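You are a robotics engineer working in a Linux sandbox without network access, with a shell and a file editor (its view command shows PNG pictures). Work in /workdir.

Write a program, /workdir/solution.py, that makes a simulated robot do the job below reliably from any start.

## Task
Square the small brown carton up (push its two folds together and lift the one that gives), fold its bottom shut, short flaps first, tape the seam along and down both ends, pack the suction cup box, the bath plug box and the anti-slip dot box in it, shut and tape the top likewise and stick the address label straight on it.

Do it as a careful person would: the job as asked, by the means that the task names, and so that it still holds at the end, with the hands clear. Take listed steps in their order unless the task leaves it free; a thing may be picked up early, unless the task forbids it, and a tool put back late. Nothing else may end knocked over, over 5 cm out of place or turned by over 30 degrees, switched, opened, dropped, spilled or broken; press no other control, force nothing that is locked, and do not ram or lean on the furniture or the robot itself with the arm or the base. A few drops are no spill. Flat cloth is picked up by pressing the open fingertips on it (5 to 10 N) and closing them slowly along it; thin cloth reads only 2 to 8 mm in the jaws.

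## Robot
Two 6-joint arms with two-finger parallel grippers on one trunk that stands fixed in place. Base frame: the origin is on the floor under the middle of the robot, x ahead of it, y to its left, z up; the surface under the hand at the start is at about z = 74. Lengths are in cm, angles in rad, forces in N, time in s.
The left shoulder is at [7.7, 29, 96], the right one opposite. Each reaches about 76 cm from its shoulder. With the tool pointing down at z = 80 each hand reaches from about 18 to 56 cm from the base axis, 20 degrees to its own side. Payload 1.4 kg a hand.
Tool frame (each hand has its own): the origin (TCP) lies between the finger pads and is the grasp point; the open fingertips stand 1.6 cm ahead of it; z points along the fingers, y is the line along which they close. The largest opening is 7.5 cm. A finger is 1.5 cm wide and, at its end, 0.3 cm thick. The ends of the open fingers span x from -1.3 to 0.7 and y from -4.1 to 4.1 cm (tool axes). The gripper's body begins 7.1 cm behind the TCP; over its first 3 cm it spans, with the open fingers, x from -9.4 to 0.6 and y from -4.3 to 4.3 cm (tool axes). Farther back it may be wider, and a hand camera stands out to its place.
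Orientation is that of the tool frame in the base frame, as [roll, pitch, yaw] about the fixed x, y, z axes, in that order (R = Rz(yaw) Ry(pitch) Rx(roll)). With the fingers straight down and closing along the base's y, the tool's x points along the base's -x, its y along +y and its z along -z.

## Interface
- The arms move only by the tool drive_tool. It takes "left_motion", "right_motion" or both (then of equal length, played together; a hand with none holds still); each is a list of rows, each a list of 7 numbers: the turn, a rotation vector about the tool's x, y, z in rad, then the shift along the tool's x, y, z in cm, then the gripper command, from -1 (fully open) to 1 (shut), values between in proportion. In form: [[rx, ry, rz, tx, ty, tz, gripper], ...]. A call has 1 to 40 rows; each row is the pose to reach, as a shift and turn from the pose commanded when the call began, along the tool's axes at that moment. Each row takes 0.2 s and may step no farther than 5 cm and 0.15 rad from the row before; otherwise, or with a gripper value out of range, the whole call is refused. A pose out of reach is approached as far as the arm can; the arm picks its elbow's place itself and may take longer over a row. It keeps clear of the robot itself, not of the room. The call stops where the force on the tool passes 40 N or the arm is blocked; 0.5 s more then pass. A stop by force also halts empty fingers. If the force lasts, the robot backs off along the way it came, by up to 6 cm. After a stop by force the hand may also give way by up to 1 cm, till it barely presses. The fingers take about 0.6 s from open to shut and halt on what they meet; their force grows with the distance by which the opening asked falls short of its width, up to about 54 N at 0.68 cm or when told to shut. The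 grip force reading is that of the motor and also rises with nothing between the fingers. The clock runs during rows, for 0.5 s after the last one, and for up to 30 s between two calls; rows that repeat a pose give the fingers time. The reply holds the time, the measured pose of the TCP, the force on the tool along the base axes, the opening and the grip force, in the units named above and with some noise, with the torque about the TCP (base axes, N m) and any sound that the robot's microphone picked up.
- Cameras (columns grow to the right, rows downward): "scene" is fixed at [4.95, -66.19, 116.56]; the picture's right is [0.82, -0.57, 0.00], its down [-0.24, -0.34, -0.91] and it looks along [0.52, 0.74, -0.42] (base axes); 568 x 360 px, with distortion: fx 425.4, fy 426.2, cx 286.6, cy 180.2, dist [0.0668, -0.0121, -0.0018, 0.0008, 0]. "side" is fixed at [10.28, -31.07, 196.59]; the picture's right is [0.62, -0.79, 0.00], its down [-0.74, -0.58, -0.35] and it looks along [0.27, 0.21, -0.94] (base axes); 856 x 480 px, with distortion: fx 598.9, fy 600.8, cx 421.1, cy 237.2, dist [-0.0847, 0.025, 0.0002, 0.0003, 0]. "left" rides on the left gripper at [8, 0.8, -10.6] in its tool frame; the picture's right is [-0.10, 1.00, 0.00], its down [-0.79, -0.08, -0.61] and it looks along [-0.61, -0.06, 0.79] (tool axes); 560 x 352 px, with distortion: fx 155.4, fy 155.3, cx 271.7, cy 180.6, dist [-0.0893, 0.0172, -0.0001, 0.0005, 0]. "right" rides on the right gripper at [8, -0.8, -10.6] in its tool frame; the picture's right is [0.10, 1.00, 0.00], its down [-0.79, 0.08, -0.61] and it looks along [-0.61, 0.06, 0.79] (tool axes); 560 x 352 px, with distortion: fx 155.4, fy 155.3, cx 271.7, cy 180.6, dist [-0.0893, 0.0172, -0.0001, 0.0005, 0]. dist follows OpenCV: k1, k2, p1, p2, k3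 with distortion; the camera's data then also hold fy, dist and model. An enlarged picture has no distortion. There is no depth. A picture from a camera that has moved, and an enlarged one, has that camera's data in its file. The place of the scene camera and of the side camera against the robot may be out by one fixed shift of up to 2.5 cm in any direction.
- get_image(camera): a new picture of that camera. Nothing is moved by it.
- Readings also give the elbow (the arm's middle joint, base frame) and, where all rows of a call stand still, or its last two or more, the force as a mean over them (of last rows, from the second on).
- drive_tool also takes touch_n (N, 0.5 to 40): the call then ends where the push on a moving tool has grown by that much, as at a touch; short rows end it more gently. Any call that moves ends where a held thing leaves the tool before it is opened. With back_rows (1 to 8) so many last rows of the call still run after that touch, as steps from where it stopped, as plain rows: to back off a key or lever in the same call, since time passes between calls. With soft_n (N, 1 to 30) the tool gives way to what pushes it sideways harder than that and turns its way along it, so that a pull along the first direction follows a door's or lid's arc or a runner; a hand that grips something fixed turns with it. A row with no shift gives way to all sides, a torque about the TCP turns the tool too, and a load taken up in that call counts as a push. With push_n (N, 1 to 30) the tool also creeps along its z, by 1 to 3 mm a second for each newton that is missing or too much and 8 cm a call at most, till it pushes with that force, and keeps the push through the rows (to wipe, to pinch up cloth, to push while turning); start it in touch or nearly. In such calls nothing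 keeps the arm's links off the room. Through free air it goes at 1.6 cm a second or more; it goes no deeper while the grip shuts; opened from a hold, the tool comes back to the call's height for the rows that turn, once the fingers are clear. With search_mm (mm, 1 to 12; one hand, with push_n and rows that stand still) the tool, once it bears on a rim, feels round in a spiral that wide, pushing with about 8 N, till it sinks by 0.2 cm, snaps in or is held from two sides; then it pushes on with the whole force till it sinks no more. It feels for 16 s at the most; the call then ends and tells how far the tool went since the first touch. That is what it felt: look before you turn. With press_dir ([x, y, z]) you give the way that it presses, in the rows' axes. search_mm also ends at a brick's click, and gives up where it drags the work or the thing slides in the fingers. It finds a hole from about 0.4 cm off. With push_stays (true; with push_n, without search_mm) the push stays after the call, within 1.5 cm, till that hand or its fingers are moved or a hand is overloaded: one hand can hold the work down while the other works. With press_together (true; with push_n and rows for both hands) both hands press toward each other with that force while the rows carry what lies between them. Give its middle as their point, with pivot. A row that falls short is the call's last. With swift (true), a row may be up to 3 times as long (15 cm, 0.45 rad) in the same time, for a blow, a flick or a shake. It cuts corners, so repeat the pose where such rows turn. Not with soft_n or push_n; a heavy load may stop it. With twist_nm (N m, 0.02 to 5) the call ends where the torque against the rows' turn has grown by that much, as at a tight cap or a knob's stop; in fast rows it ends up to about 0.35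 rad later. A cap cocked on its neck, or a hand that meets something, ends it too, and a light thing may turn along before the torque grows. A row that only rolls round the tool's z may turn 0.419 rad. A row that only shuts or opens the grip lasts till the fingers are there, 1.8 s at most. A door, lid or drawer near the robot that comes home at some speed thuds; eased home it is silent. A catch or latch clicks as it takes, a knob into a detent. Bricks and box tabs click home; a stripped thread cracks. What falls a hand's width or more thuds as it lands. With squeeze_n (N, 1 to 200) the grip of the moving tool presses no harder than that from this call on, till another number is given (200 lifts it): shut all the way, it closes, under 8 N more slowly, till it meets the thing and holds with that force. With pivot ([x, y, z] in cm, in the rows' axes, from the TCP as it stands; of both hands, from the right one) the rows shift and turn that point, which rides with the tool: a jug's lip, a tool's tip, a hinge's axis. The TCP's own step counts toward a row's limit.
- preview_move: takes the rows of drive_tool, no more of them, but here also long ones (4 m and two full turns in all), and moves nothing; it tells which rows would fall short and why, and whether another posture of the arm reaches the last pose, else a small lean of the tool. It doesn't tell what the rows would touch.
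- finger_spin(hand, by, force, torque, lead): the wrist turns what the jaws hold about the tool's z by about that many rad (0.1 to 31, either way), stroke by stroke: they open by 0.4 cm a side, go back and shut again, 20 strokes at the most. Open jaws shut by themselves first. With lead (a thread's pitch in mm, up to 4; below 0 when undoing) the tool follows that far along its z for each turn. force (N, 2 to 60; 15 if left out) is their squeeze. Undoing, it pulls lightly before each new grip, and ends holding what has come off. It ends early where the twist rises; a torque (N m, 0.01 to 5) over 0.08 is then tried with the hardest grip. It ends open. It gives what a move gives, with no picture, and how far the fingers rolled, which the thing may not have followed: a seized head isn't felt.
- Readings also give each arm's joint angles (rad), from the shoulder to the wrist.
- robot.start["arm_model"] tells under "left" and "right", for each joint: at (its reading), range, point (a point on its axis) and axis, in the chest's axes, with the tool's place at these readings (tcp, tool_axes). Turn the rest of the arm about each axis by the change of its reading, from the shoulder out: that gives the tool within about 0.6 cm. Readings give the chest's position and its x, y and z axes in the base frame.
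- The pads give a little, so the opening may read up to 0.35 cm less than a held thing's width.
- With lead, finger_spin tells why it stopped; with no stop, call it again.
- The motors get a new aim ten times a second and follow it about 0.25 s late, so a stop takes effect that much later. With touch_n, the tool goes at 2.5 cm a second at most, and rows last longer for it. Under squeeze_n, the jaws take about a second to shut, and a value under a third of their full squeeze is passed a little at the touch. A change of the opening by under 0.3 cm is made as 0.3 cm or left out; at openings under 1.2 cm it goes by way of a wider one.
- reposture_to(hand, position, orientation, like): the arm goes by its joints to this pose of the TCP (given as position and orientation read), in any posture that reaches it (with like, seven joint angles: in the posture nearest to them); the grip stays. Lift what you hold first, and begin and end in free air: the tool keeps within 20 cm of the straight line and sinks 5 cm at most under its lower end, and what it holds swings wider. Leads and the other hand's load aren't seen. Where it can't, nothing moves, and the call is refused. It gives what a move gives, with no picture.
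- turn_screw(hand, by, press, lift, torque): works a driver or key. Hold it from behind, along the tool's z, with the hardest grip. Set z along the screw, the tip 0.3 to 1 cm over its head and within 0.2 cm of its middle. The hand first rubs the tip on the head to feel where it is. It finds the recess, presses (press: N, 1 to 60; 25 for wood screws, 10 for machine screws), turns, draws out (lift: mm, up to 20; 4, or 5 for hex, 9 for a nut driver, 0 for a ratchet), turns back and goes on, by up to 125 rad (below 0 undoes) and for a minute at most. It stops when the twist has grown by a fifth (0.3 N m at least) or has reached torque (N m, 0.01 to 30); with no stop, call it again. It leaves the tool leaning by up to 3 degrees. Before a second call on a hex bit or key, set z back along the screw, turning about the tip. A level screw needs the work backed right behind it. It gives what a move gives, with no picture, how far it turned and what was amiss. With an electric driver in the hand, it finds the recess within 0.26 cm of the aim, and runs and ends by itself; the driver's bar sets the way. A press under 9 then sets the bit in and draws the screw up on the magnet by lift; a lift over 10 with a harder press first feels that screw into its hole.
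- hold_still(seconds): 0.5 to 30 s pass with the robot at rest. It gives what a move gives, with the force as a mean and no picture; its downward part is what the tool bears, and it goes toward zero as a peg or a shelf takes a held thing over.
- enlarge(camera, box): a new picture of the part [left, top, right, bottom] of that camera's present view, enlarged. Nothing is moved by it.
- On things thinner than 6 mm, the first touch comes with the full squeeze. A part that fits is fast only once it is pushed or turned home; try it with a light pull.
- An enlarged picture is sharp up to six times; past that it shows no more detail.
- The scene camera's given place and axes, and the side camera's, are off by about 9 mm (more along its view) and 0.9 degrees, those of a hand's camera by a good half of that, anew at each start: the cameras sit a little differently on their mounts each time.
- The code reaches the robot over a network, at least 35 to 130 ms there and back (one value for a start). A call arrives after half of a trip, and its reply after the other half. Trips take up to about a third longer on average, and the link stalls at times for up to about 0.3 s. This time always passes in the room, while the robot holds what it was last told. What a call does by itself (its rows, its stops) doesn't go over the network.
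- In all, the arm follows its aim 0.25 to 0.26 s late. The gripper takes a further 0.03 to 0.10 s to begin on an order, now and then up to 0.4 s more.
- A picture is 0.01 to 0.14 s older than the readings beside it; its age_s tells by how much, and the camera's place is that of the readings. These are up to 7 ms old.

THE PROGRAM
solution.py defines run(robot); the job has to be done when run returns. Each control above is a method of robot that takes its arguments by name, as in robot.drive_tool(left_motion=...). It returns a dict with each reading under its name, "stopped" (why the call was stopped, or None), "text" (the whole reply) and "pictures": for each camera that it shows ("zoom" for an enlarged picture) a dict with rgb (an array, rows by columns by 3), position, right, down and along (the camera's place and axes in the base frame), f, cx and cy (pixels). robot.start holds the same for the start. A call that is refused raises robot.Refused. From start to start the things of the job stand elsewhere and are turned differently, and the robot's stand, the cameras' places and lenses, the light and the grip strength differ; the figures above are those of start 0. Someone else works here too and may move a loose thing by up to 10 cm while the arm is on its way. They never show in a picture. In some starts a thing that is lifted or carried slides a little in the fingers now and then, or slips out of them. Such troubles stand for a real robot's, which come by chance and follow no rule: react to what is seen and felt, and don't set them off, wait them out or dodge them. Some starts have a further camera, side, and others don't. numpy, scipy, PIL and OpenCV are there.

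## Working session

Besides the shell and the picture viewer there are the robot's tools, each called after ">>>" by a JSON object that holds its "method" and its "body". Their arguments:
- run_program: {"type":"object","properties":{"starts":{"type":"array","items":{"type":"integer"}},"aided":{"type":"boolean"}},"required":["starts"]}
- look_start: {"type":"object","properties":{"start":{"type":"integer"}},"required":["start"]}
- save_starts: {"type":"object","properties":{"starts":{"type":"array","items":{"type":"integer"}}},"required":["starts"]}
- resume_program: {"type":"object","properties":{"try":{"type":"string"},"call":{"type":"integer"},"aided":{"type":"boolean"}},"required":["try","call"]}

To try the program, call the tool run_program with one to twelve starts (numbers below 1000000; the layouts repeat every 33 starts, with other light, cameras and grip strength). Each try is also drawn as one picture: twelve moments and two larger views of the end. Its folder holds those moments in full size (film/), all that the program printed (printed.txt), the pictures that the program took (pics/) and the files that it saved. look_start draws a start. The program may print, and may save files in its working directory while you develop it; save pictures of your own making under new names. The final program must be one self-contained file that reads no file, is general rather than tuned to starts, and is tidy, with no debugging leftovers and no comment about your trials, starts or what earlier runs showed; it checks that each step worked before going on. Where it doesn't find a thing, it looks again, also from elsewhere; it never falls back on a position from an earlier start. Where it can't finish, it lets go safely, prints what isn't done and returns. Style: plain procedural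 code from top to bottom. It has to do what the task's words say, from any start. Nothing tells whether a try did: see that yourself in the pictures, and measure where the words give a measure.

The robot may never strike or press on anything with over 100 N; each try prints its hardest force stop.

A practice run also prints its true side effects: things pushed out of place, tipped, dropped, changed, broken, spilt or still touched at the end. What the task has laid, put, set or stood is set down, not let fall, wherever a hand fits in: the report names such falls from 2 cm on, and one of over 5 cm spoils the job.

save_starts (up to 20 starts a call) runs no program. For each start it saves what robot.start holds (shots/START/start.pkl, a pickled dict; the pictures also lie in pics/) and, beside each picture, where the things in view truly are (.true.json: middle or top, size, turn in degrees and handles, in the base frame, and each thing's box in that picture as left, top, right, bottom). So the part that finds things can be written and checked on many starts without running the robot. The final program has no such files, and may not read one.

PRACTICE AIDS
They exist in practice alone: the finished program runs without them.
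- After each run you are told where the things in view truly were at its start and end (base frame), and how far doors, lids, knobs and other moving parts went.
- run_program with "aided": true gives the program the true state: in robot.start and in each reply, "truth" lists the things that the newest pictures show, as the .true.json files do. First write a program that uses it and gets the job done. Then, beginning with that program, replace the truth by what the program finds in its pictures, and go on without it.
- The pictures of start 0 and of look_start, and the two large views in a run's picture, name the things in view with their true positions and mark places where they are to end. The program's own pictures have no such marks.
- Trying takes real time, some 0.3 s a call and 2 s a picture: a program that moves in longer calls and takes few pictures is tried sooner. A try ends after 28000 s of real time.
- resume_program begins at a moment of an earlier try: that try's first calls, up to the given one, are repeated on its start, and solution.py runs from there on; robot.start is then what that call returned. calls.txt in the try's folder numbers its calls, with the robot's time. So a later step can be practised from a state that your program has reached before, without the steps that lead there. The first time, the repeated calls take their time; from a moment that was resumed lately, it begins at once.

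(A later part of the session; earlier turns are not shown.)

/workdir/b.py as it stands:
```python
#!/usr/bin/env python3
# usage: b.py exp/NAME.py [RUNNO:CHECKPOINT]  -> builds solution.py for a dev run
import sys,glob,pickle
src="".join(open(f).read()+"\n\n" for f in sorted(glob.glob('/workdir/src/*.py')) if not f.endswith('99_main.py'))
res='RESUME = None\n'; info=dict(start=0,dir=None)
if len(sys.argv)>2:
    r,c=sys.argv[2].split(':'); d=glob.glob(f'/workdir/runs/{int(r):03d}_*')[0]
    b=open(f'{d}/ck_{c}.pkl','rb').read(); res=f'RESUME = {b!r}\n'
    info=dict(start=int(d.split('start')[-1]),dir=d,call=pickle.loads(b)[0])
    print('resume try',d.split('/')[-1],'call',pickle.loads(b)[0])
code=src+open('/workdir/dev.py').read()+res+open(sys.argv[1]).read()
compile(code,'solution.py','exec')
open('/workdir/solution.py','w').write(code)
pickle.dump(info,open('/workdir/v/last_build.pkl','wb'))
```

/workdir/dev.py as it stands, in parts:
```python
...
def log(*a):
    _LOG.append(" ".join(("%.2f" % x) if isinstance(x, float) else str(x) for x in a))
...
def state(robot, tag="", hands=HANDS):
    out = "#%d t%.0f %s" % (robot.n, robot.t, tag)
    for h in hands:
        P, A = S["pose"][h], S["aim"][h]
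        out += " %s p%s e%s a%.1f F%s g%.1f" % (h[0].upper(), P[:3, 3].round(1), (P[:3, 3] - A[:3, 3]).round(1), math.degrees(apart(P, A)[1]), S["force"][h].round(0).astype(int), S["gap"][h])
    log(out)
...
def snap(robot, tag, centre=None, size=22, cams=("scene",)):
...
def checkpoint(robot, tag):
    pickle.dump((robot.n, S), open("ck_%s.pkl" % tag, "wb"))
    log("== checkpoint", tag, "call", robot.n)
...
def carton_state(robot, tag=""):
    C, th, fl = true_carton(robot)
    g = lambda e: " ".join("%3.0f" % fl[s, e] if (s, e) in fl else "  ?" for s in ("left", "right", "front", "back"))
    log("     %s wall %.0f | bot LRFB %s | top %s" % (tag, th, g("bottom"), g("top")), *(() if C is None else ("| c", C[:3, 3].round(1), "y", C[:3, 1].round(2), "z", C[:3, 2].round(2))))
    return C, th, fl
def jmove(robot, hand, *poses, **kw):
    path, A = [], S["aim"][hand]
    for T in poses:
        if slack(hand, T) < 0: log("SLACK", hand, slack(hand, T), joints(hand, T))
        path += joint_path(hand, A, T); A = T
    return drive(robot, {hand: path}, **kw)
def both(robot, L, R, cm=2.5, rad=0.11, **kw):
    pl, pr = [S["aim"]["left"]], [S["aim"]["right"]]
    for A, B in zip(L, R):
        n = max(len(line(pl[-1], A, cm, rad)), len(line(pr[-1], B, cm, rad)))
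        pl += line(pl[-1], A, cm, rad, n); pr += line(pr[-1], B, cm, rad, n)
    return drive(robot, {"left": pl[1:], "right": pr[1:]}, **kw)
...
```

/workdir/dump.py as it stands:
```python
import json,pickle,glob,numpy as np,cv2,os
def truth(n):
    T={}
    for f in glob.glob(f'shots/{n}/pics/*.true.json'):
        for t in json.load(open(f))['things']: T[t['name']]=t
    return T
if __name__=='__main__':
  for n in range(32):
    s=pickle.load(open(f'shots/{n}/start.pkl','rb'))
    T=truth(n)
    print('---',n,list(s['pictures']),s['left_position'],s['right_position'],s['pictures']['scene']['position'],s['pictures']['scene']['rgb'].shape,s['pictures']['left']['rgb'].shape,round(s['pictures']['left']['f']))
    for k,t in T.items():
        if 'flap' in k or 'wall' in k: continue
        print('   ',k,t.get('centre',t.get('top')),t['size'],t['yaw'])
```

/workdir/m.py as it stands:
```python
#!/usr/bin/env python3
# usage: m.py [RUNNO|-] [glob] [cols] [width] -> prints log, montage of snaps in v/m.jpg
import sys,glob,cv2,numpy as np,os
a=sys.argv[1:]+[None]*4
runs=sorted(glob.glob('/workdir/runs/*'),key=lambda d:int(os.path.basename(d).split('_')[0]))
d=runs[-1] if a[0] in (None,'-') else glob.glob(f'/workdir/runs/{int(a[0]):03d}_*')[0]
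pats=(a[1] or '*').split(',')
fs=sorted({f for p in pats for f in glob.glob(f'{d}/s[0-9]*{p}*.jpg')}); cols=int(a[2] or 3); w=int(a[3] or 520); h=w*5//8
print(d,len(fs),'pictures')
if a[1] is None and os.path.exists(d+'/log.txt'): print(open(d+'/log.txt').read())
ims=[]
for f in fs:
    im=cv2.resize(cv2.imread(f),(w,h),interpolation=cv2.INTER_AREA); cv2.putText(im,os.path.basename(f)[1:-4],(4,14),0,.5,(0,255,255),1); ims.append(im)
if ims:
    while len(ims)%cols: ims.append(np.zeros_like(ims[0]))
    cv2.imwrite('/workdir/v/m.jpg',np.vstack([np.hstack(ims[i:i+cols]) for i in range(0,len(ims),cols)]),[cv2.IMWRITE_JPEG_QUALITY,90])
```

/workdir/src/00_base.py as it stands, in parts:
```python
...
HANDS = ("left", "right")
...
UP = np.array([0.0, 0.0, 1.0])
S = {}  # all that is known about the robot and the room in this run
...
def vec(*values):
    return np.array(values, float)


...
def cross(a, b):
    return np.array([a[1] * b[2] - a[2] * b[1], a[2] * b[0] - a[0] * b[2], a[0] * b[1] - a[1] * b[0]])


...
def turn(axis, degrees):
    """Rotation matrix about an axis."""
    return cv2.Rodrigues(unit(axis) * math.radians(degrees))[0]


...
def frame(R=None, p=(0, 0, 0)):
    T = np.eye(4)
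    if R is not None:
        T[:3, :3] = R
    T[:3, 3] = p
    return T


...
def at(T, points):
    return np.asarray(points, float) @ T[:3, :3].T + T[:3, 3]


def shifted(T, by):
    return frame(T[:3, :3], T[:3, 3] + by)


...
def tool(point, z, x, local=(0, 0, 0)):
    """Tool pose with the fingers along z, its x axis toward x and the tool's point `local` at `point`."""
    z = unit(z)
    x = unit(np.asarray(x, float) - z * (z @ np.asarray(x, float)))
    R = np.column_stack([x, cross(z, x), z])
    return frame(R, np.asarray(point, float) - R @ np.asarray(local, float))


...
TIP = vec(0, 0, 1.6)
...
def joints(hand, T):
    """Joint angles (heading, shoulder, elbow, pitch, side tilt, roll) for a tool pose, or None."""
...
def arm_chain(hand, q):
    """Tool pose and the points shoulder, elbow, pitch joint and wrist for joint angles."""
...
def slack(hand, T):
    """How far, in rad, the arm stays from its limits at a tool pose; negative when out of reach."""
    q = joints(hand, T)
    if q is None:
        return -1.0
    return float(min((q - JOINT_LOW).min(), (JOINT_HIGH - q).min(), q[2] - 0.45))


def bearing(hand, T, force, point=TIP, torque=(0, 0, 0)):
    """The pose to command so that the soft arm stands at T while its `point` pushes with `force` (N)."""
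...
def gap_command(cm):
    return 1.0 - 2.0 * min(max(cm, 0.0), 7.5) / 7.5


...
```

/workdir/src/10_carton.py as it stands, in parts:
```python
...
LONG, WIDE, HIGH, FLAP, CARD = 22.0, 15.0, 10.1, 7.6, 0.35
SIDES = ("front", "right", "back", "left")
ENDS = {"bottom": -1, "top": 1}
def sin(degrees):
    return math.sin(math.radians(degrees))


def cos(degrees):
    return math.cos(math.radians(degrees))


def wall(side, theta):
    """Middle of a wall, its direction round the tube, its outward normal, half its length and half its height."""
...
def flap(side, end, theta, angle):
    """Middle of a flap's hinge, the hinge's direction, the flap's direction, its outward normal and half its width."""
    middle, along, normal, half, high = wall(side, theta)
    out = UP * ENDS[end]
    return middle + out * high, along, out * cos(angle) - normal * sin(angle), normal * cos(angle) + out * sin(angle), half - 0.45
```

View /workdir/v/m.jpg

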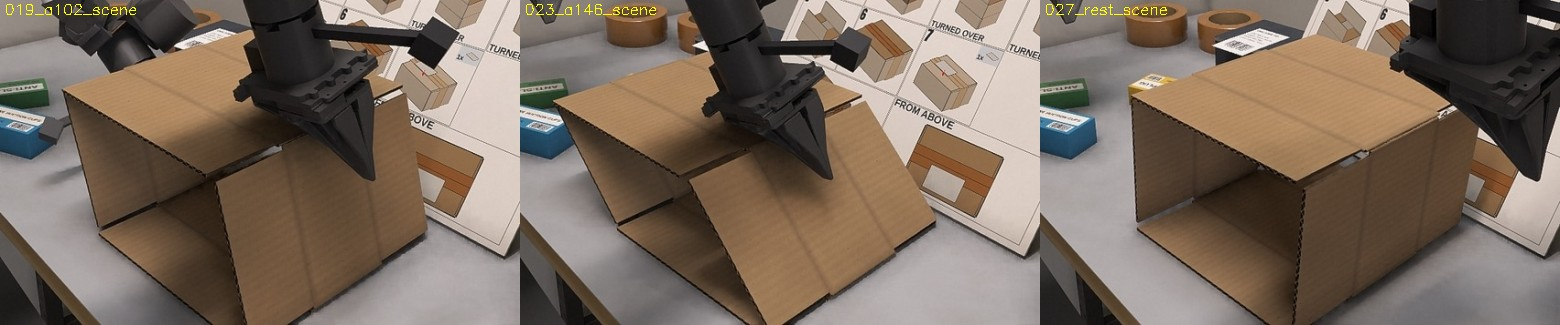

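```bash
cd /workdir && python3 -c "
import cv2,glob,numpy as np
fs=sorted(glob.glob('runs/003_start0/pics/*zoom.png'))
ims=[cv2.resize(cv2.imread(f),(568,360)) for f in fs]
cv2.imwrite('v/m.jpg',np.vstack([np.hstack(ims[i:i+3]) for i in range(0,9,3)]))
"
```

```text
(no output)
```

View /workdir/v/m.jpg

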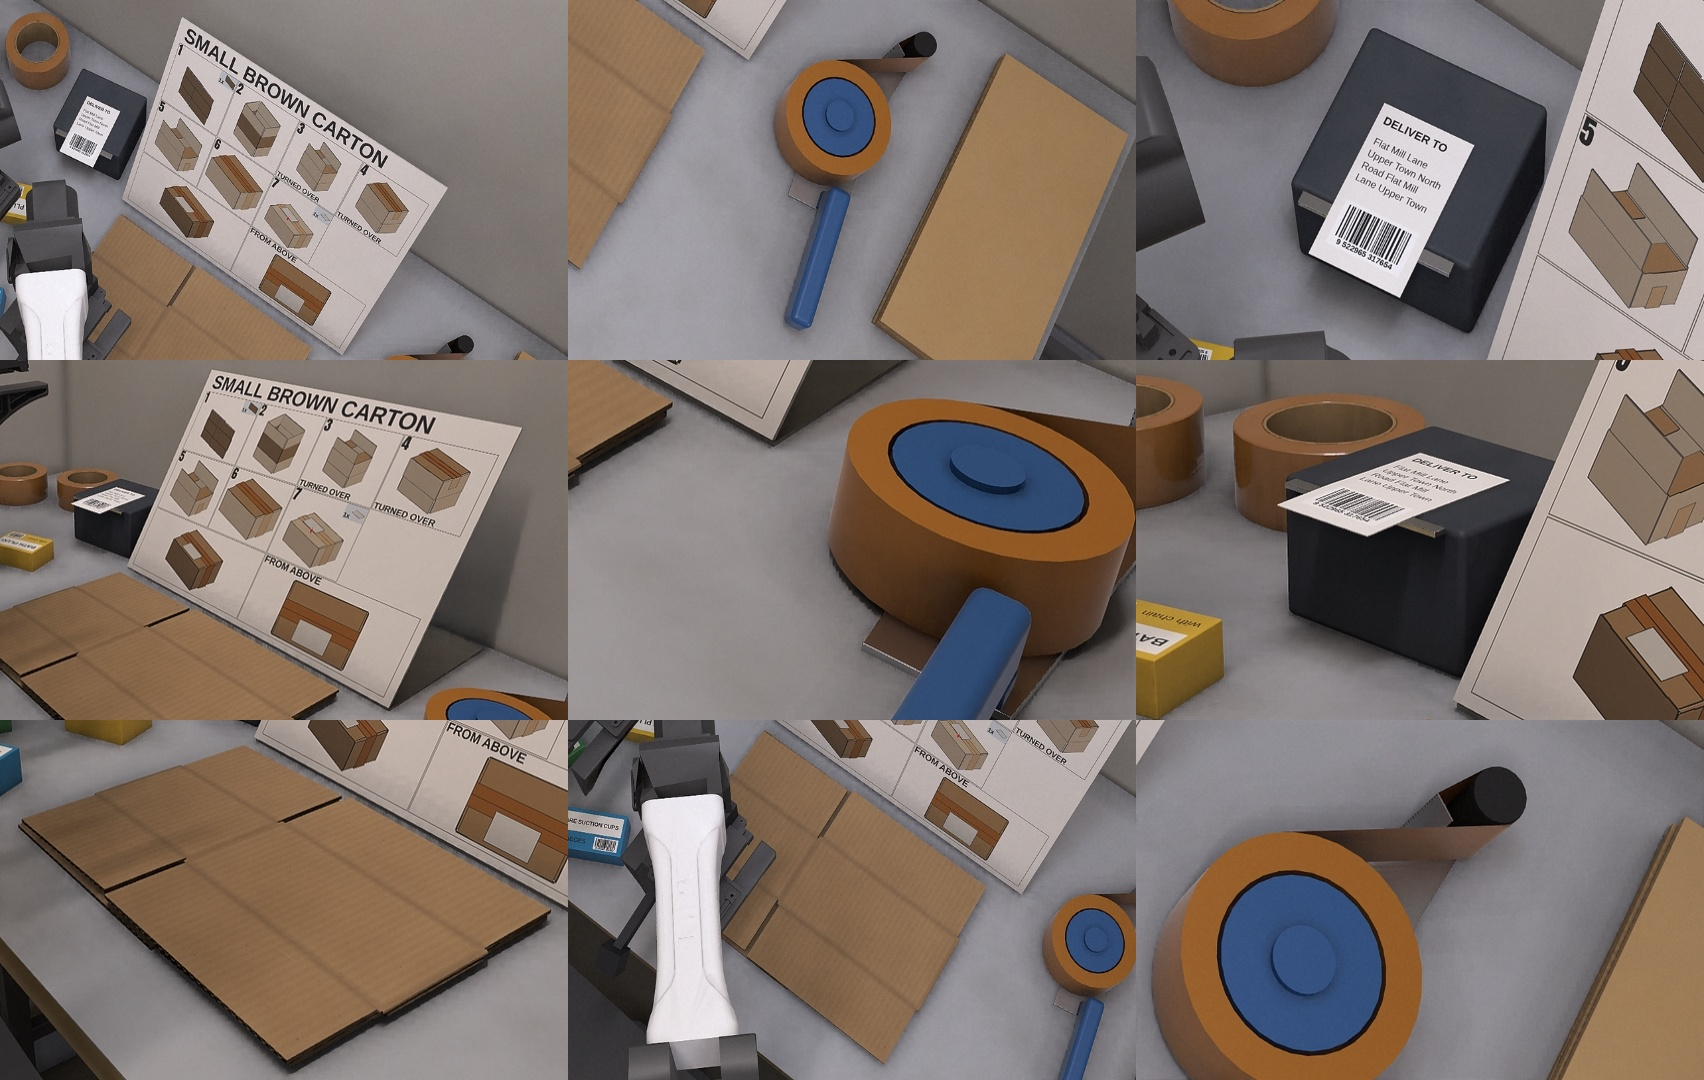

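```bash
cd /workdir && python3 - <<'E'
import pickle,glob,json
from dump import truth
T=truth(0)
for k,t in T.items():
    if 'flap' in k or 'wall' in k: continue
    print(k,{a:b for a,b in t.items() if a not in('box','name')})
R=pickle.load(open('runs/025_start0/rec.pkl','rb'))
print([t['name'] for t in R[-1][3].get('truth',R[-2][3].get('truth',[]))])
for r in R[::-1]:
    if 'truth' in r[3]:
        for t in r[3]['truth']:
            if 'flap' not in t['name'] and 'wall' not in t['name']: print({a:b for a,b in t.items() if a!='box'})
        break
E
cat top.py
```

```text
suction cup box {'centre': [30.2, 14.2, 75.8], 'size': [10.0, 5.2, 3.6], 'yaw': -61.0, 'tilt': 0, 'foot_top_z': [74.0, 77.6]}
small brown carton inside {'top': [39.8, -7.0, 81.8], 'size': [20.8, 13.8], 'yaw': -87.0}
bath plug box {'centre': [47.3, 17.1, 75.5], 'size': [7.5, 5.5, 3.0], 'yaw': 116.0, 'tilt': 0, 'foot_top_z': [74.0, 77.0]}
anti-slip dot box {'centre': [32.8, 26.1, 75.3], 'size': [13.0, 4.5, 2.6], 'yaw': 164.0, 'tilt': 0, 'foot_top_z': [74.0, 76.6]}
address label {'centre': [60.8, 14.3, 81.5], 'size': [6.0, 10.0, 0.0], 'yaw': -78.0, 'tilt': 0, 'foot_top_z': [81.4, 81.6]}
label feeder {'centre': [64.1, 15.0, 77.7], 'size': [12.0, 11.8, 7.5], 'yaw': -78.0, 'tilt': 0, 'foot_top_z': [74.0, 81.5]}
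['small brown carton', 'suction cup box', 'small brown carton inside', 'bath plug box', 'anti-slip dot box', 'address label', 'small brown carton right wall', 'small brown carton right bottom flap', 'small brown carton right top flap', 'blue tape gun', 'small brown carton back wall', 'small brown carton back bottom flap', 'small brown carton left bottom flap', 'small brown carton back top flap', 'small brown carton left wall', 'small brown carton left top flap']
{'name': 'small brown carton', 'centre': [44.4, -18.3, 74.2], 'size': [22.0, 10.1, 0.4], 'yaw': -81.0, 'tilt': 0, 'foot_top_z': [74.0, 74.3]}
{'name': 'suction cup box', 'centre': [30.2, 14.2, 75.8], 'size': [10.0, 5.2, 3.6], 'yaw': -61.0, 'tilt': 0, 'foot_top_z': [74.0, 77.6]}
{'name': 'small brown carton inside', 'top': [40.0, -19.0, 81.8], 'size': [20.8, 13.8], 'yaw': -81.0}
{'name': 'bath plug box', 'centre': [47.3, 17.1, 75.5], 'size': [7.5, 5.5, 3.0], 'yaw': 116.0, 'tilt': 0, 'foot_top_z': [74.0, 77.0]}
{'name': 'anti-slip dot box', 'centre': [32.8, 26.1, 75.3], 'size': [13.0, 4.5, 2.6], 'yaw': 164.0, 'tilt': 0, 'foot_top_z': [74.0, 76.6]}
{'name': 'address label', 'centre': [60.8, 14.3, 81.5], 'size': [6.0, 10.0, 0.0], 'yaw': -78.0, 'tilt': 0, 'foot_top_z': [81.4, 81.6]}
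{'name': 'blue tape gun', 'centre': [56.2, -48.0, 76.9], 'size': [30.7, 12.5, 5.8], 'yaw': 12.0, 'tilt': 0, 'foot_top_z': [74.0, 79.8], 'handles': [[47.5, -51.7, 76.9]]}
import pickle,numpy as np,cv2,sys
from dump import truth
def proj(c,P):
    d=P-np.array(c['position']); z=d@np.array(c['along']); x=d@np.array(c['right'])/z; y=d@np.array(c['down'])/z
    k=c.get('dist',[0]*5); r=x*x+y*y; g=1+k[0]*r+k[1]*r*r+k[4]*r**3
    u=c['f']*(x*g+2*k[2]*x*y+k[3]*(r+2*x*x))+c['cx']; v=c.get('fy',c['f'])*(y*g+k[2]*(r+2*y*y)+2*k[3]*x*y)+c['cy']
    u[(z<1)|(r>2)]=-99
    return u,v
def top(c,z=76,s=2.6):
    X,Y=np.meshgrid(np.arange(100,-10,-1/s),np.arange(80,-90,-1/s),indexing='ij')
    u,v=proj(c,np.stack([X,Y,np.full_like(X,z)],-1))
    return cv2.remap(c['rgb'][:,:,::-1].copy(),u.astype('f'),v.astype('f'),cv2.INTER_LINEAR)
if __name__=='__main__':
  for part in range(2):
    ims=[]
    for n in range(part*16,part*16+16):
        s=pickle.load(open(f'shots/{n}/start.pkl','rb'))
        cams=sorted([s['pictures'][k] for k in ('scene','side') if k in s['pictures']],key=lambda c:c['along'][2])
        a=top(cams[0]); b=top(cams[-1]); a[a.sum(2)==0]=b[a.sum(2)==0]
        for y in (30,-30): cv2.circle(a,(int((80-y)*2.6),int(94*2.6)),4,(0,0,255),-1)
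        cv2.putText(a,str(n),(4,20),0,.7,(0,255,255),2); ims.append(a)
    cv2.imwrite(f'v/top{part}.jpg',np.vstack([np.hstack(ims[i:i+4]) for i in range(0,16,4)]),[1,88])
```

View /workdir/v/top0.jpg

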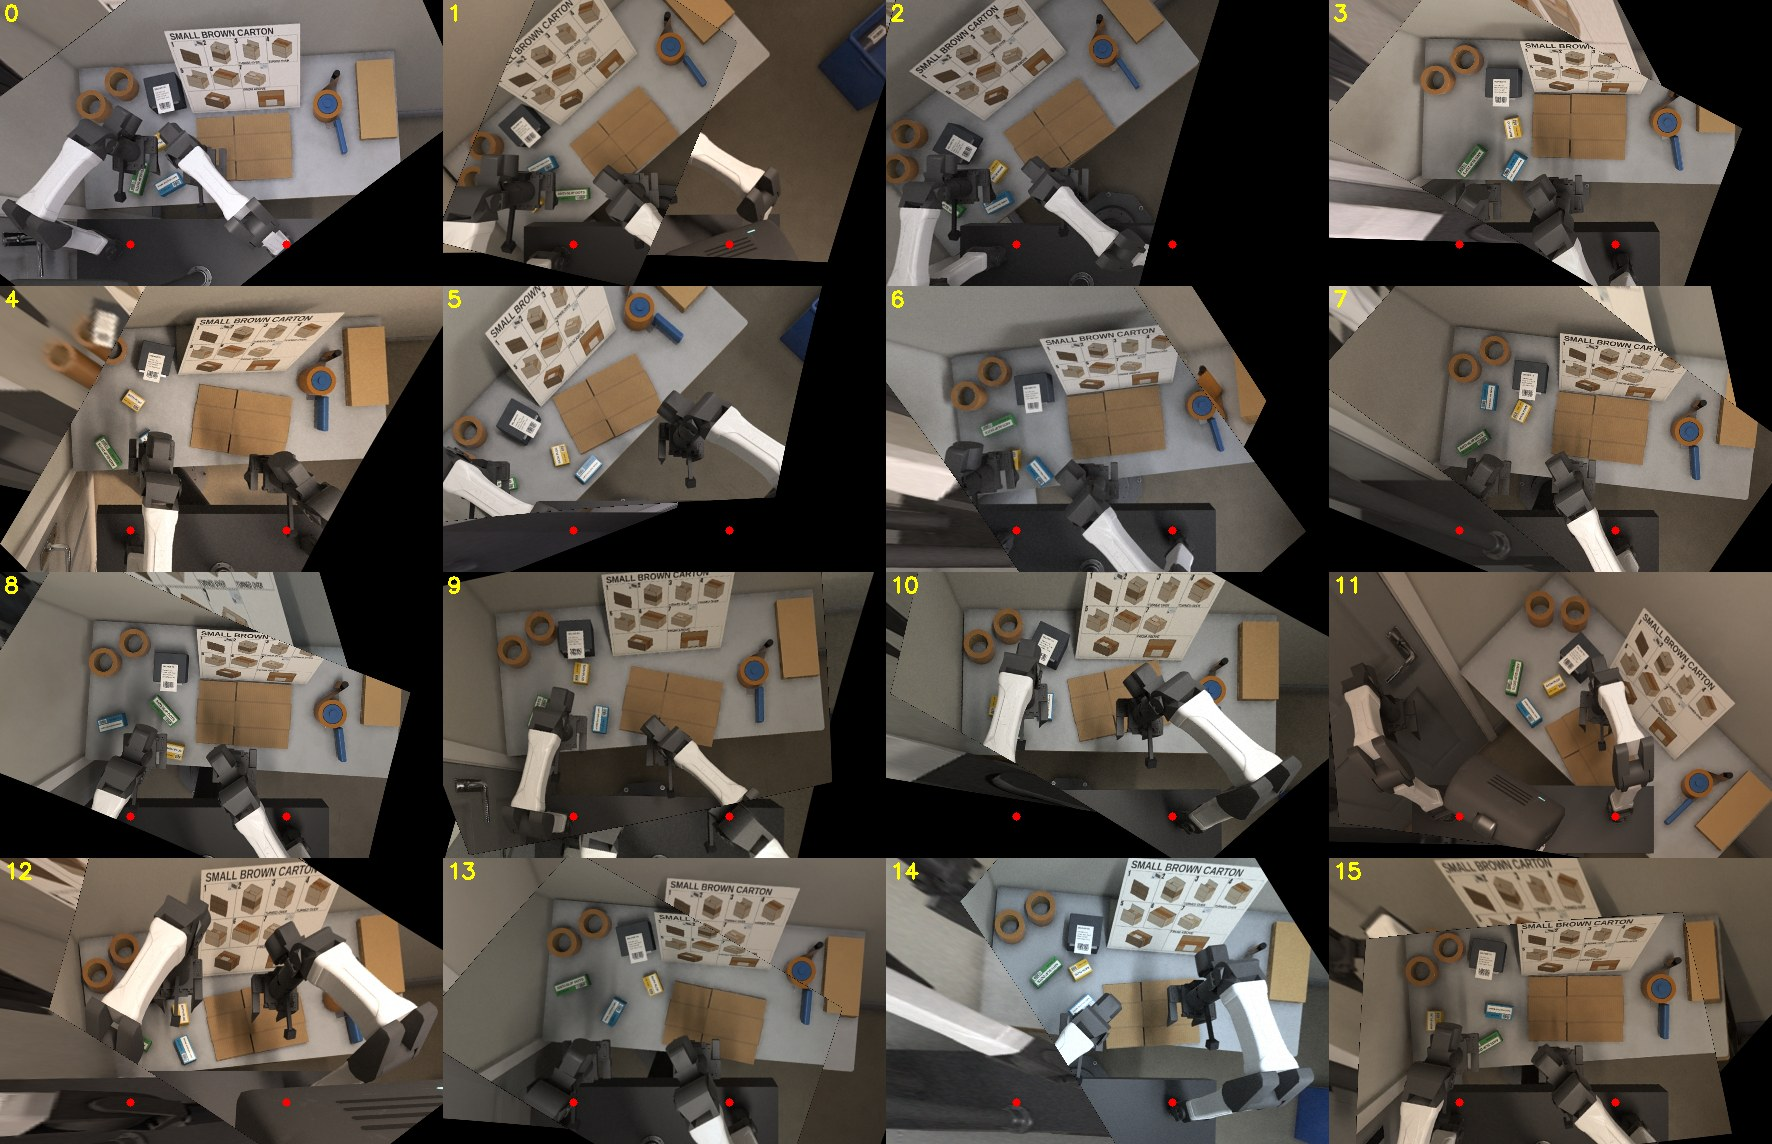

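```bash
cd /workdir && cat > src/20_clear.py <<'E'
# ---------------------------------------------------------------- keeping clear
# A hand and its arm are a set of balls (x, y, z, radius); the things of the room are blocks (pose, half sizes).

FINGER_BALLS = np.array([  # the y is the finger's own half thickness, counted outward from the pad
    (-0.4, 0.1, 1.35, 0.25), (0.35, 0.1, 1.35, 0.25), (0.2, 0.3, -1.0, 0.4), (-2.0, 0.25, -0.5, 0.4),
    (-3.7, 0.45, -2.6, 0.5), (-0.1, 0.7, -3.3, 0.7), (-5.5, 0.7, -4.0, 0.7), (-8.5, 0.9, -5.3, 0.9),
    (-0.5, 1.1, -5.4, 1.1), (-3.5, 1.1, -5.2, 1.1)])
BODY_BALLS = np.array([(x, y, -8.3, 2.2) for x in (-1.2, -4.4, -7.6) for y in (-2.6, 0, 2.6)]
                      + [(-4.4, 0, z, 3.3) for z in (-12, -15.5, -19)]
                      + [(0.5, 0, -11.7, 1.0), (3, 0, -11.7, 1.0), (5.5, 0, -11.7, 1.0), (8.4, 0, -11.3, 2.9)])
TIPS = 4  # the first balls of a hand are its fingertips
BEAM = (frame(None, (0, 0, 70)), vec(15, 42, 20))
TRUNK = (frame(None, (-4, 0, 110)), vec(12, 12, 40))


def block(T, size):
    return T, np.asarray(size, float) / 2


def balls(hand, T, gap=0.0):
    """Balls of a hand and its arm in the base frame, or None where the pose is out of reach."""
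    q = joints(hand, T)
    if q is None:
        return None
    fingers = np.repeat(FINGER_BALLS, 2, axis=0)
    fingers[:, 1] = (fingers[:, 1] + gap / 2) * np.tile((1, -1), len(FINGER_BALLS))
    own = np.vstack([fingers, BODY_BALLS])
    own[:, :3] = at(T, own[:, :3])
    shoulder, elbow, pitch, wrist = arm_chain(hand, q)[1]
    links = [(*(pitch + t * (wrist - pitch)), 3.8) for t in (0, 0.5, 1)]
    links += [(*(elbow + t * (pitch - elbow)), 4.0) for t in np.linspace(0, 0.85, 6)]
    links += [(*(shoulder + t * (elbow - shoulder)), 4.2) for t in (0.5, 0.75)]
    return np.vstack([own, links])


def distances(B, blocks):
    """Distance of each ball from the nearest block."""
    R, p, half = np.array([T[:3, :3] for T, _ in blocks]), np.array([T[:3, 3] for T, _ in blocks]), np.array([h for _, h in blocks])
    d = np.abs((B[None, :, :3] - p[:, None]) @ R) - half[:, None]
    return (np.linalg.norm(np.maximum(d, 0), axis=2) + np.minimum(d.max(axis=2), 0)).min(axis=0) - B[:, 3]


def between(A, B):
    """Least distance between two sets of balls."""
    return float((np.linalg.norm(A[:, None, :3] - B[None, :, :3], axis=2) - A[:, None, 3] - B[None, :, 3]).min())


def carton_blocks(C, theta=90, flaps=None):
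    """The carton's walls and flaps; flaps that are not named stand straight."""
    blocks = []
    for side in SIDES:
        middle, along, normal, half, high = wall(side, theta)
        blocks.append((C @ frame(np.column_stack([along, normal, cross(along, normal)]), middle), vec(half + CARD, CARD / 2, high)))
        for end in ENDS:
            hinge, along, out, normal, half = flap(side, end, theta, (flaps or {}).get((side, end), 0))
            blocks.append((C @ frame(np.column_stack([along, out, cross(along, out)]), hinge + out * FLAP / 2), vec(half, FLAP / 2, CARD / 2)))
    return blocks


def room_blocks(*left_out):
    return [BEAM, TRUNK] + [b for name, b in S["room"].items() if name not in left_out]
E
cat >> dev.py <<'E'
def room0():
    S["room"] = {"table": block(frame(None, (50, 0, 64)), (200, 200, 20)),
        "suction": block(frame(turn(UP, -61), (30.2, 14.2, 75.8)), (10, 5.2, 3.6)), "plug": block(frame(turn(UP, 116), (47.3, 17.1, 75.5)), (7.5, 5.5, 3)),
        "dots": block(frame(turn(UP, 164), (32.8, 26.1, 75.3)), (13, 4.5, 2.6)), "feeder": block(frame(turn(UP, -78), (64.1, 15, 77.7)), (12, 11.8, 7.5)),
        "gun": block(frame(turn(UP, 12), (56.2, -48, 76.9)), (30.7, 12.5, 5.8)),
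        "leaflet": block(frame(turn(UP, 3) @ turn((0, 1, 0), 27), (66.5, -14, 87)), (1, 42, 30))}
E
cat > k3.py <<'E'
import glob
for f in sorted(glob.glob('src/*.py')): exec(open(f).read())
exec(open('dev.py').read()); room0()
def squeeze(hand,C,phi,beta,side):
    s=1 if hand=='left' else -1
    away=vec(cos(phi),0,sin(phi))     # in the carton frame
    return C@tool((0,s*11.35,0),vec(0,-s,0)*cos(beta)-away*sin(beta),side*away,TIP)
def lying_frame(c,yaw,a):
    R=turn(UP,yaw)@turn((0,1,0),a)@np.column_stack([(0,0,-1),(0,1,0),(1,0,0)])
    return frame(R,c)
def best(hand,Cs,verbose=False):
    out=[]
    for side in (1,-1):
        for phi in range(0,360,15):
            row=[]
            for C in Cs:
                sc=[]
                for beta in range(-45,46,15):
                    T=squeeze(hand,C,phi,beta,side); sl=slack(hand,T)
                    if sl<0: sc.append((sl,beta,sl,0)); continue
                    B=balls(hand,T,5.0)
                    d=min(distances(B,room_blocks()).min()-1, distances(B[TIPS+4:],carton_blocks(C)).min())
                    sc.append((min(sl,d*0.2),beta,sl,d))
                row.append(max(sc))
            out.append((min(r[0] for r in row),side,phi,[r[1] for r in row],[round(r[0],2) for r in row]))
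    return sorted(out,reverse=True)[:2]
if __name__=='__main__':
  for c0,c1,yaw0,yaw1 in [((44,-18),(40,-12),8,8),((44,-8),(40,-8),0,0),((50,-25),(48,-20),40,30),((36,-15),(36,-10),-45,-30)]:
    Cs=[lying_frame((c0[0]+(c1[0]-c0[0])*t,c0[1]+(c1[1]-c0[1])*t,74+h),yaw0+(yaw1-yaw0)*t,a) for t,a,h in ((0,0,7.85),(.4,30,14),(.7,60,16),(1,90,12.65))]
    for hand in HANDS: print(c0,hand,best(hand,Cs))
E
time python3 k3.py
```

```text
(44, -18) left [(0.1912758356117119, 1, 15, [-30, -15, -15, -15], [np.float64(0.26), np.float64(0.51), 0.35, 0.19]), (0.1912758356117119, -1, 195, [30, 15, 15, 15], [np.float64(0.26), np.float64(0.51), 0.35, 0.19])]
(44, -18) right [(np.float64(-0.12585786437626958), 1, 75, [-45, -45, -45, -30], [-0.01, -0.09, np.float64(-0.13), -0.12]), (np.float64(-0.12585786437626958), -1, 255, [45, 45, 45, 30], [-0.01, -0.09, np.float64(-0.13), -0.12])]
(44, -8) left [(np.float64(0.10753866082107022), 1, 60, [-30, -15, -15, -15], [np.float64(0.11), 0.46, 0.35, 0.22]), (np.float64(0.10753866082107022), -1, 240, [30, 15, 15, 15], [np.float64(0.11), 0.46, 0.35, 0.22])]
(44, -8) right [(0.2813739087483269, 1, 255, [30, 30, 30, 30], [0.28, 0.36, 0.47, 0.35]), (0.2813739087483269, -1, 75, [-30, -30, -30, -30], [0.28, 0.36, 0.47, 0.35])]
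(50, -25) left [(np.float64(0.3124988740994337), 1, 60, [-15, -15, -15, -15], [np.float64(0.31), np.float64(0.52), np.float64(0.52), np.float64(0.52)]), (np.float64(0.3124988740994309), -1, 240, [15, 15, 15, 15], [np.float64(0.31), np.float64(0.52), np.float64(0.52), np.float64(0.52)])]
(50, -25) right [(-1.0, 1, 345, [45, 45, 45, 45], [-1.0, -1.0, -1.0, -1.0]), (-1.0, 1, 330, [45, 45, 45, 45], [-1.0, -1.0, -1.0, -1.0])]
(36, -15) left [(0.07232658693377059, -1, 270, [30, 30, 30, 30], [0.07, 0.07, 0.12, np.float64(0.17)]), (0.07232658693377036, 1, 90, [-30, -30, -30, -30], [0.07, 0.07, 0.12, np.float64(0.17)])]
(36, -15) right [(-0.007910977238220873, 1, 15, [-45, -30, -30, -30], [-0.01, np.float64(0.02), np.float64(0.26), 0.06]), (-0.007910977238220873, -1, 195, [45, 30, 30, 30], [-0.01, np.float64(0.02), np.float64(0.26), 0.06])]
real	0m1.719s
user	0m1.770s
sys	0m0.056s
```

```bash
cd /workdir && cat > k4.py <<'E'
exec(open('k3.py').read().split("if __name__")[0])
def pinch(C,y0,psi,sg):
    z=vec(0,sin(psi),cos(psi)); return C@tool((-7.675,y0,-10.8),z,cross(vec(sg,0,0),z))
def best(hand,Cs):
    out=[]
    for sg in (1,-1):
        for psi in range(-60,61,15):
          for y0 in (-7,-3,3,7):
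            row=[]
            for C in Cs:
                T=pinch(C,y0,psi,sg); sl=slack(hand,T)
                if sl<0: row.append(sl); continue
                B=balls(hand,T,0.4); cb=carton_blocks(C)
                d=min(distances(B,room_blocks()).min()-1, distances(B[20:],cb).min(), distances(B[:20],cb[:7]+cb[8:]).min())
                row.append(min(sl,d*0.2))
            out.append((round(float(min(row)),2),sg,psi,y0,[round(float(r),2) for r in row]))
    return sorted(out,reverse=True)[:2]
for c0,c1,yaw0,yaw1 in [((44,-18),(40,-12),8,8),((44,-18),(40,-12),8,40),((44,-8),(40,-8),0,0),((36,-18),(36,-12),0,0),((50,-25),(48,-20),40,30),((36,-15),(36,-10),-45,-30)]:
    Cs=[lying_frame((c0[0]+(c1[0]-c0[0])*t,c0[1]+(c1[1]-c0[1])*t,74+h),yaw0+(yaw1-yaw0)*t,a) for t,a,h in ((0,0,7.85),(.4,30,13.5),(.7,60,15.2),(1,80,14))]
    for hand in HANDS: print(c0,yaw0,yaw1,hand,best(hand,Cs))
E
time python3 k4.py
```

```text
(44, -18) 8 8 left [(-0.04, -1, -60, 7, [-0.04, 0.1, 0.1, 0.1]), (-0.25, 1, -30, 7, [-0.04, -0.06, -0.25, -0.25])]
(44, -18) 8 8 right [(-0.3, -1, 60, -3, [-0.3, -0.23, -0.23, -0.23]), (-0.34, -1, 60, -7, [-0.34, -0.11, -0.1, -0.11])]
(44, -18) 8 40 left [(-0.04, -1, -60, 7, [-0.04, 0.1, 0.1, 0.1]), (-0.49, -1, -60, -3, [-0.49, -0.49, -0.49, -0.49])]
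(44, -18) 8 40 right [(-0.18, 1, -30, 7, [-0.18, -0.07, -0.07, -0.07]), (-0.21, -1, -45, 3, [-0.13, -0.21, 0.16, 0.17])]
(44, -8) 0 0 left [(-0.12, -1, -30, 3, [-0.12, 0.36, 0.65, 0.25]), (-0.19, 1, -30, -3, [-0.11, -0.13, -0.15, -0.19])]
(44, -8) 0 0 right [(-0.18, 1, 15, 7, [-0.18, 0.35, 0.35, 0.09]), (-0.26, 1, -15, -3, [-0.19, 0.4, 0.3, -0.26])]
(36, -18) 0 0 left [(-0.07, -1, -60, 3, [-0.07, 0.16, 0.23, 0.23]), (-0.1, -1, -45, 7, [-0.1, -0.06, 0.25, 0.25])]
(36, -18) 0 0 right [(-0.01, 1, -15, -3, [-0.01, 0.4, 0.4, 0.05]), (-0.17, 1, -15, 3, [-0.17, 0.17, 0.2, -0.14])]
(50, -25) 40 30 left [(-0.04, -1, -60, 3, [-0.04, 0.0, 0.23, 0.23]), (-0.43, -1, -60, 7, [-0.43, 0.04, 0.1, 0.1])]
(50, -25) 40 30 right [(-0.24, -1, -15, -3, [-0.24, 0.76, 0.71, 0.01]), (-0.25, 1, 0, -7, [-0.25, -0.04, 0.04, -0.11])]
(36, -15) -45 -30 left [(-0.08, 1, -45, 7, [-0.01, -0.08, -0.08, -0.08]), (-0.11, 1, -60, 7, [-0.11, -0.11, -0.11, -0.11])]
(36, -15) -45 -30 right [(-0.04, 1, 30, 3, [-0.04, 0.17, 0.17, 0.17]), (-0.24, 1, 30, -7, [-0.24, -0.23, 0.42, 0.42])]
real	0m2.134s
user	0m2.012s
sys	0m0.137s
```

```bash
cd /workdir && cat > k5.py <<'E'
exec(open('k3.py').read().split("if __name__")[0])
def squeeze(hand,C,phi,beta,off):
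    s=1 if hand=='left' else -1
    away=vec(cos(phi),0,sin(phi))     # in the carton frame
    return C@tool((off,s*11.35,0),vec(0,-s,0)*cos(beta)-away*sin(beta),away,TIP)
def best(hand,Cs,off):
    out=[]
    for phi in range(0,360,15):
            row=[]
            for C in Cs:
                sc=[]; cb=carton_blocks(C)
                for beta in range(-60,71,10):
                    T=squeeze(hand,C,phi,beta,off); sl=slack(hand,T)
                    if sl<0: sc.append((sl,beta,sl,0)); continue
                    B=balls(hand,T,4.0)
                    d=min(distances(B,room_blocks()).min()-1, distances(B[TIPS+2:],cb).min())
                    sc.append((min(sl,d*0.2),beta,sl,d))
                row.append(max(sc))
                if row[-1][0]<-.1: break
            out.append((round(float(min(r[0] for r in row)),2),phi,[r[1] for r in row],[round(float(r[0]),2) for r in row]))
    return sorted(out,reverse=True)[:1]
del S['room']['leaflet']
for c0,c1,yaw0,yaw1 in [((44,-18),(40,-12),8,8),((44,-18),(40,-8),8,0),((44,-25),(40,-8),8,0),((36,-18),(36,-8),0,0),((50,-25),(48,-20),40,0),((50,-25),(48,-20),0,0),((36,-15),(36,-10),-45,-30)]:
    Cs=[lying_frame((c0[0]+(c1[0]-c0[0])*t,c0[1]+(c1[1]-c0[1])*t,74+h),yaw0+(yaw1-yaw0)*t,a) for t,a,h in ((0,0,7.85),(.5,30,14),(.8,60,16),(1,85,13.3))]
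    for off in (0,-3): print(c0,yaw0,off,*[best(hand,Cs,off) for hand in HANDS])
E
time python3 k5.py
```

```text
(44, -18) 8 0 [(0.18, 45, [-20, -10, -10, -10], [0.18, 0.26, 0.26, 0.24])] [(0.12, 255, [70, 40, 40, 40], [0.12, 0.4, 0.4, 0.13])]
(44, -18) 8 -3 [(0.26, 30, [-10, -10, -10, -10], [0.26, 0.26, 0.26, 0.26])] [(0.04, 255, [50, 40, 40, 40], [0.04, 0.4, 0.34, 0.05])]
(44, -18) 8 0 [(0.18, 45, [-20, -10, -10, -20], [0.18, 0.26, 0.26, 0.18])] [(0.12, 255, [70, 40, 30, 30], [0.12, 0.4, 0.48, 0.42])]
(44, -18) 8 -3 [(0.24, 330, [-10, 0, 0, 40], [0.26, 0.27, 0.24, 0.33])] [(0.09, 240, [50, 40, 40, 30], [0.2, 0.5, 0.35, 0.09])]
(44, -25) 8 0 [(0.18, 60, [-20, -10, -10, -10], [0.18, 0.26, 0.26, 0.2])] [(-0.05, 225, [70, 40, 50, 20], [-0.03, 0.44, 0.14, -0.05])]
(44, -25) 8 -3 [(0.26, 330, [-10, 0, 0, 40], [0.26, 0.3, 0.27, 0.33])] [(0.09, 240, [50, 40, 40, 30], [0.11, 0.5, 0.3, 0.09])]
(36, -18) 0 0 [(0.18, 45, [-20, -10, -10, -20], [0.18, 0.26, 0.26, 0.18])] [(0.27, 240, [40, 30, 30, 40], [0.29, 0.43, 0.45, 0.27])]
(36, -18) 0 -3 [(0.18, 45, [-20, -10, -10, -20], [0.18, 0.26, 0.26, 0.18])] [(0.19, 240, [40, 40, 40, 40], [0.29, 0.5, 0.45, 0.19])]
(50, -25) 40 0 [(0.19, 60, [-10, -10, 0, 0], [0.19, 0.26, 0.34, 0.34])] [(-0.39, 255, [70], [-0.39])]
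(50, -25) 40 -3 [(0.26, 330, [-10, 0, 10, 40], [0.26, 0.34, 0.4, 0.26])] [(-0.15, 270, [70], [-0.15])]
(50, -25) 0 0 [(0.26, 90, [10, 0, 0, -10], [0.32, 0.33, 0.34, 0.26])] [(-0.05, 270, [50, 40, 40, 70], [-0.05, 0.31, 0.44, 0.21])]
(50, -25) 0 -3 [(0.34, 60, [0, 0, 0, 0], [0.34, 0.34, 0.34, 0.34])] [(-0.11, 270, [60], [-0.11])]
(36, -15) -45 0 [(0.07, 90, [-30, -30, -30, -30], [0.07, 0.08, 0.08, 0.08])] [(-0.0, 150, [50, 40, 20, -60], [0.08, 0.3, 0.04, -0.0])]
(36, -15) -45 -3 [(0.29, 270, [40, 40, 40, 40], [0.29, 0.44, 0.44, 0.3])] [(-0.02, 150, [50, 30, 10, -60], [0.08, 0.3, 0.0, -0.02])]
real	0m3.574s
user	0m3.676s
sys	0m0.075s
```

```bash
cd /workdir && cat > exp/t1.py <<'E'
def squeeze(hand,C,phi,beta,off,gap=0):
    s=1 if hand=='left' else -1
    away=vec(cos(phi),0,sin(phi))
    return C@tool((off,s*(11.35+gap),0),vec(0,-s,0)*cos(beta)-away*sin(beta),away,TIP)
def lying_frame(c,yaw,a):
    return frame(turn(UP,yaw)@turn((0,1,0),a)@np.column_stack([(0,0,-1),(0,1,0),(1,0,0)]),c)
def experiment(robot):
    room0()
    C, th, _ = carton_state(robot)
    S["dev_centre"] = vec(42, -12, 88)
    c0, yaw0 = C[:3, 3], math.degrees(math.atan2(C[1, 2], C[0, 2]))
    def box(t):
        a = np.interp(t, (0, .1, .95, 1), (0, 3, 88, 90))
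        h = 12.65 * sin(a) + 7.85 * cos(a) + np.interp(t, (0, .1, .85, 1), (0, 1.5, 1.2, -0.3))
        k = min(1, t * 1.6)
        return lying_frame((c0[0] + (40 - c0[0]) * k, c0[1] + (-10 - c0[1]) * k, 74 + h), yaw0 * (1 - k), a)
    def hand_at(h, t, f=0, gap=0):
        phi, beta = (45, np.interp(t, (0, .3), (-18, -10))) if h == "left" else (250, np.interp(t, (0, .3, 1), (55, 40, 35)))
        B = box(t); T = squeeze(h, B, phi, beta, -1.5, gap)
        return bearing(h, T, B[:3, 1] * f * (-1 if h == "left" else 1) + UP * (0.5 if f else 0))
    for h in HANDS:
        T = hand_at(h, 0, 0, 3)
        log(h, joints(h, T), distances(balls(h, T, 4), room_blocks()).min())
        jmove(robot, h, shifted(T, UP * 9), T, grips={h: gap_command(4)})
    both(robot, [hand_at("left", 0, 0, 0), hand_at("left", 0, 9)], [hand_at("right", 0, 0, 0), hand_at("right", 0, 9)], cm=1)
    state(robot, "sq"); carton_state(robot); snap(robot, "sq", size=30)
    for ts in (np.linspace(.05, .4, 8), np.linspace(.45, .8, 8), np.linspace(.85, 1, 4)):
        both(robot, [hand_at("left", t, 9) for t in ts], [hand_at("right", t, 9) for t in ts], cm=1.5, rad=.08)
        state(robot, "t%.1f" % ts[-1]); carton_state(robot); log("   want", box(ts[-1])[:3, 3], box(ts[-1])[:3, 2]); snap(robot, "t", size=30)
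    both(robot, [hand_at("left", 1, 0, 0), hand_at("left", 1, 0, 3)], [hand_at("right", 1, 0, 0), hand_at("right", 1, 0, 3)], cm=1)
    carton_state(robot); snap(robot, "up", size=30)
    checkpoint(robot, "up")
E
./b.py exp/t1.py 25:square && ./dry.py
```

```text
resume try 025_start0 call 27
real time 0 s, calls 39, sim 23 s
```

>>> {"method": "resume_program", "body": {"try": "025_start0", "call": 27, "aided": true}}

```text
start 0: the program ran to its end; ended at 88 s after 12 calls; force stops 0; side effects: order carton back is still touched; picture: runs/026_start0/film.png
truly, at the start (base frame, cm): suction cup box middle [30.2, 14.2, 75.8], turned -61.0 degrees; small brown carton inside top [39.8, -7.0, 81.8], turned -87.0 degrees; bath plug box middle [47.3, 17.1, 75.5], turned 116.0 degrees; anti-slip dot box middle [32.8, 26.1, 75.3], turned 164.0 degrees; address label middle [60.8, 14.3, 81.5], turned -78.0 degrees; small brown carton left bottom flap middle [35.6, -3.7, 74.8], turned to 0.0 degrees (shut 90.0, open 0.0); small brown carton front bottom flap middle [35.4, -7.3, 74.2], turned to 0.0 degrees (shut 90.0, open 0.0); small brown carton back bottom flap middle [36.1, -22.2, 75.1], turned to 0.0 degrees (shut 90.0, open 0.0); small brown carton left wall middle [44.1, -3.3, 74.8], turned to 2.0 degrees (shut 90.0, open 0.0); small brown carton right bottom flap middle [36.6, -25.7, 74.4], turned to -0.0 degrees (shut 90.0, open 0.0); small brown carton back wall middle [44.9, -21.8, 75.1], turned to 178.0 degrees (shut 90.0, open 0.0); small brown carton right wall middle [45.1, -25.3, 74.4], turned to 2.0 degrees (shut 90.0, open 0.0); small brown carton left top flap middle [52.6, -2.9, 74.8], turned to 0.0 degrees (shut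 90.0, open 0.0); small brown carton front top flap middle [53.1, -6.4, 74.2], turned to 0.0 degrees (shut 90.0, open 0.0); small brown carton back top flap middle [53.8, -21.4, 75.1], turned to 0.0 degrees (shut 90.0, open 0.0); label feeder middle [64.1, 15.0, 77.7], turned -78.0 degrees
truly, at the end (base frame, cm): small brown carton middle [40.7, -13.6, 79.6], turned -87.0 degrees; suction cup box middle [30.2, 14.2, 75.8], turned -61.0 degrees; small brown carton inside top [36.0, -10.0, 86.3], turned -87.0 degrees; anti-slip dot box middle [32.8, 26.1, 75.3], turned 164.0 degrees; address label middle [60.8, 14.3, 81.5], turned -78.0 degrees; small brown carton back wall middle [40.0, -0.1, 86.8], turned to 57.2 degrees (shut 90.0, open 0.0); small brown carton right wall middle [40.8, -16.4, 88.9], turned to 122.8 degrees (shut 90.0, open 0.0); small brown carton left wall middle [39.9, 2.8, 77.6], turned to 122.8 degrees (shut 90.0, open 0.0); small brown carton back top flap middle [48.9, 0.4, 86.8], turned to 0.0 degrees (shut 90.0, open 0.0); small brown carton back bottom flap middle [31.1, -0.5, 86.8], turned to 0.0 degrees (shut 90.0, open 0.0); small brown carton right top flap middle [49.3, -16.0, 88.9], turned to 0.0 degrees (shut 90.0, open 0.0); small brown carton left top flap middle [48.3, 3.2, 77.6], turned to 1.2 degrees (shut 90.0, open 0.0); small brown carton right bottom flap middle [32.4, -16.9, 88.9], turned to -0.0 degrees (shut 90.0, open 0.0); small brown carton left bottom flap middle [31.4, 2.3, 77.6], turned to -0.0 degrees (shut 90.0, open 0.0); small brown carton front top flap middle [49.6, -13.1, 79.7], turned to 1.3 degrees (shut 90.0, open 0.0); small brown carton front bottom flap middle [31.8, -14.0, 79.7], turned to 0.7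 degrees (shut 90.0, open 0.0)
truly, parts that move: small brown carton left bottom flap turns from 90 (shut) to 0 (open) degrees: 0 at the start, 0 to 0 on the way, -0 at the end; small brown carton front bottom flap turns from 90 (shut) to 0 (open) degrees: 0 at the start, 0 to 0.7 on the way, 0.7 at the end; small brown carton back bottom flap turns from 90 (shut) to 0 (open) degrees: 0 at the start, 0 to 0 on the way, 0 at the end; small brown carton left wall turns from 90 (shut) to 0 (open) degrees: 2 at the start, 2 to 135 on the way, 122.8 at the end; small brown carton right bottom flap turns from 90 (shut) to 0 (open) degrees: -0 at the start, -0 to -0 on the way, -0 at the end; small brown carton back wall turns from 90 (shut) to 0 (open) degrees: 178 at the start, 45 to 178 on the way, 57.2 at the end; small brown carton right wall turns from 90 (shut) to 0 (open) degrees: 2 at the start, 2 to 135 on the way, 122.8 at the end; small brown carton left top flap turns from 90 (shut) to 0 (open) degrees: 0 at the start, 0 to 3.6 on the way, 1.2 at the end
```

```bash
cd /workdir && ./m.py
```

```text
/workdir/runs/026_start0 5 pictures
      wall 87 | bot LRFB  -0  -0   ?   0 | top  -0  -0   ?  -0 | c [ 44.5 -18.7  81.8] y [-0.15  0.99  0.  ] z [ 0.99  0.15 -0.  ]
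left [-0.63  0.69  2.39 -1.25 -0.55  0.95] 2.49
right [-0.54  0.74  2.15 -0.44  1.2   0.93] 0.19
#30 t75 sq L p[41.5 -6.4 84.4] e[ 0.6  2.5 -2.3] a6.2 F[-3  9  1] g4.0 R p[ 45.2 -31.2  83.7] e[ 2.  -3.1 -0.6] a8.6 F[ 3 -9 -1] g4.0
      wall 84 | bot LRFB  -0  -0   1   0 | top  -0  -0   ?  -0 | c [ 45.2 -18.1  81.9] y [-0.28  0.96 -0.  ] z [ 0.96  0.28 -0.  ]
#32 t79 t0.4 L p[40.3 -2.  90.8] e[-0.3  0.1 -1.1] a1.2 F[-1  0 -1] g4.0 R p[ 41.3 -23.7  91.1] e[-0.2 -0.2 -0.7] a0.5 F[-2  1 -1] g4.0
      wall 53 | bot LRFB   0  -0   1   0 | top  -0  -0   1   ? | c [ 43.5 -12.7  91.9] y [-0.38  0.73 -0.57] z [ 0.91  0.18 -0.36]
   want [ 41.62 -13.14  88.85] [ 0.84  0.05 -0.54]
#34 t83 t0.8 L p[40.8  1.6 92. ] e[0.1 0.4 0.9] a1.9 F[-3  4  3] g4.0 R p[ 41.6 -21.1  93.3] e[ 0.5 -0.4  1.2] a3.2 F[-1 -2  2] g4.0
      wall 89 | bot LRFB   0  -0   1   0 | top   1   0   1   0 | c [40.4 -7.  87.8] y [-0.03  0.56 -0.83] z [ 1.    0.   -0.03]
   want [ 40.   -10.    89.61] [ 0.29  0.   -0.96]
#36 t85 t1.0 L p[41.4  2.5 88.4] e[0.3 1.2 1.3] a1.3 F[-1  8  5] g4.0 R p[ 43.3 -22.6  91.9] e[ 1.6 -1.9  3.7] a7.6 F[ -2 -14  11] g4.0
      wall 112 | bot LRFB  -0  -0   1   0 | top   4   0   3   0 | c [40.8 -7.  85.3] y [-0.1   0.65 -0.76] z [ 1.    0.07 -0.06]
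   want [ 40.   -10.    86.35] [ 0.  0. -1.]
      wall 122 | bot LRFB  -0  -0   1   0 | top   1   0   1   0 | c [40.3 -6.5 83.3] y [-0.04  0.85 -0.53] z [ 1.    0.05 -0.  ]
== checkpoint up call 39
real time 22 s, calls 39, sim 87 s
```

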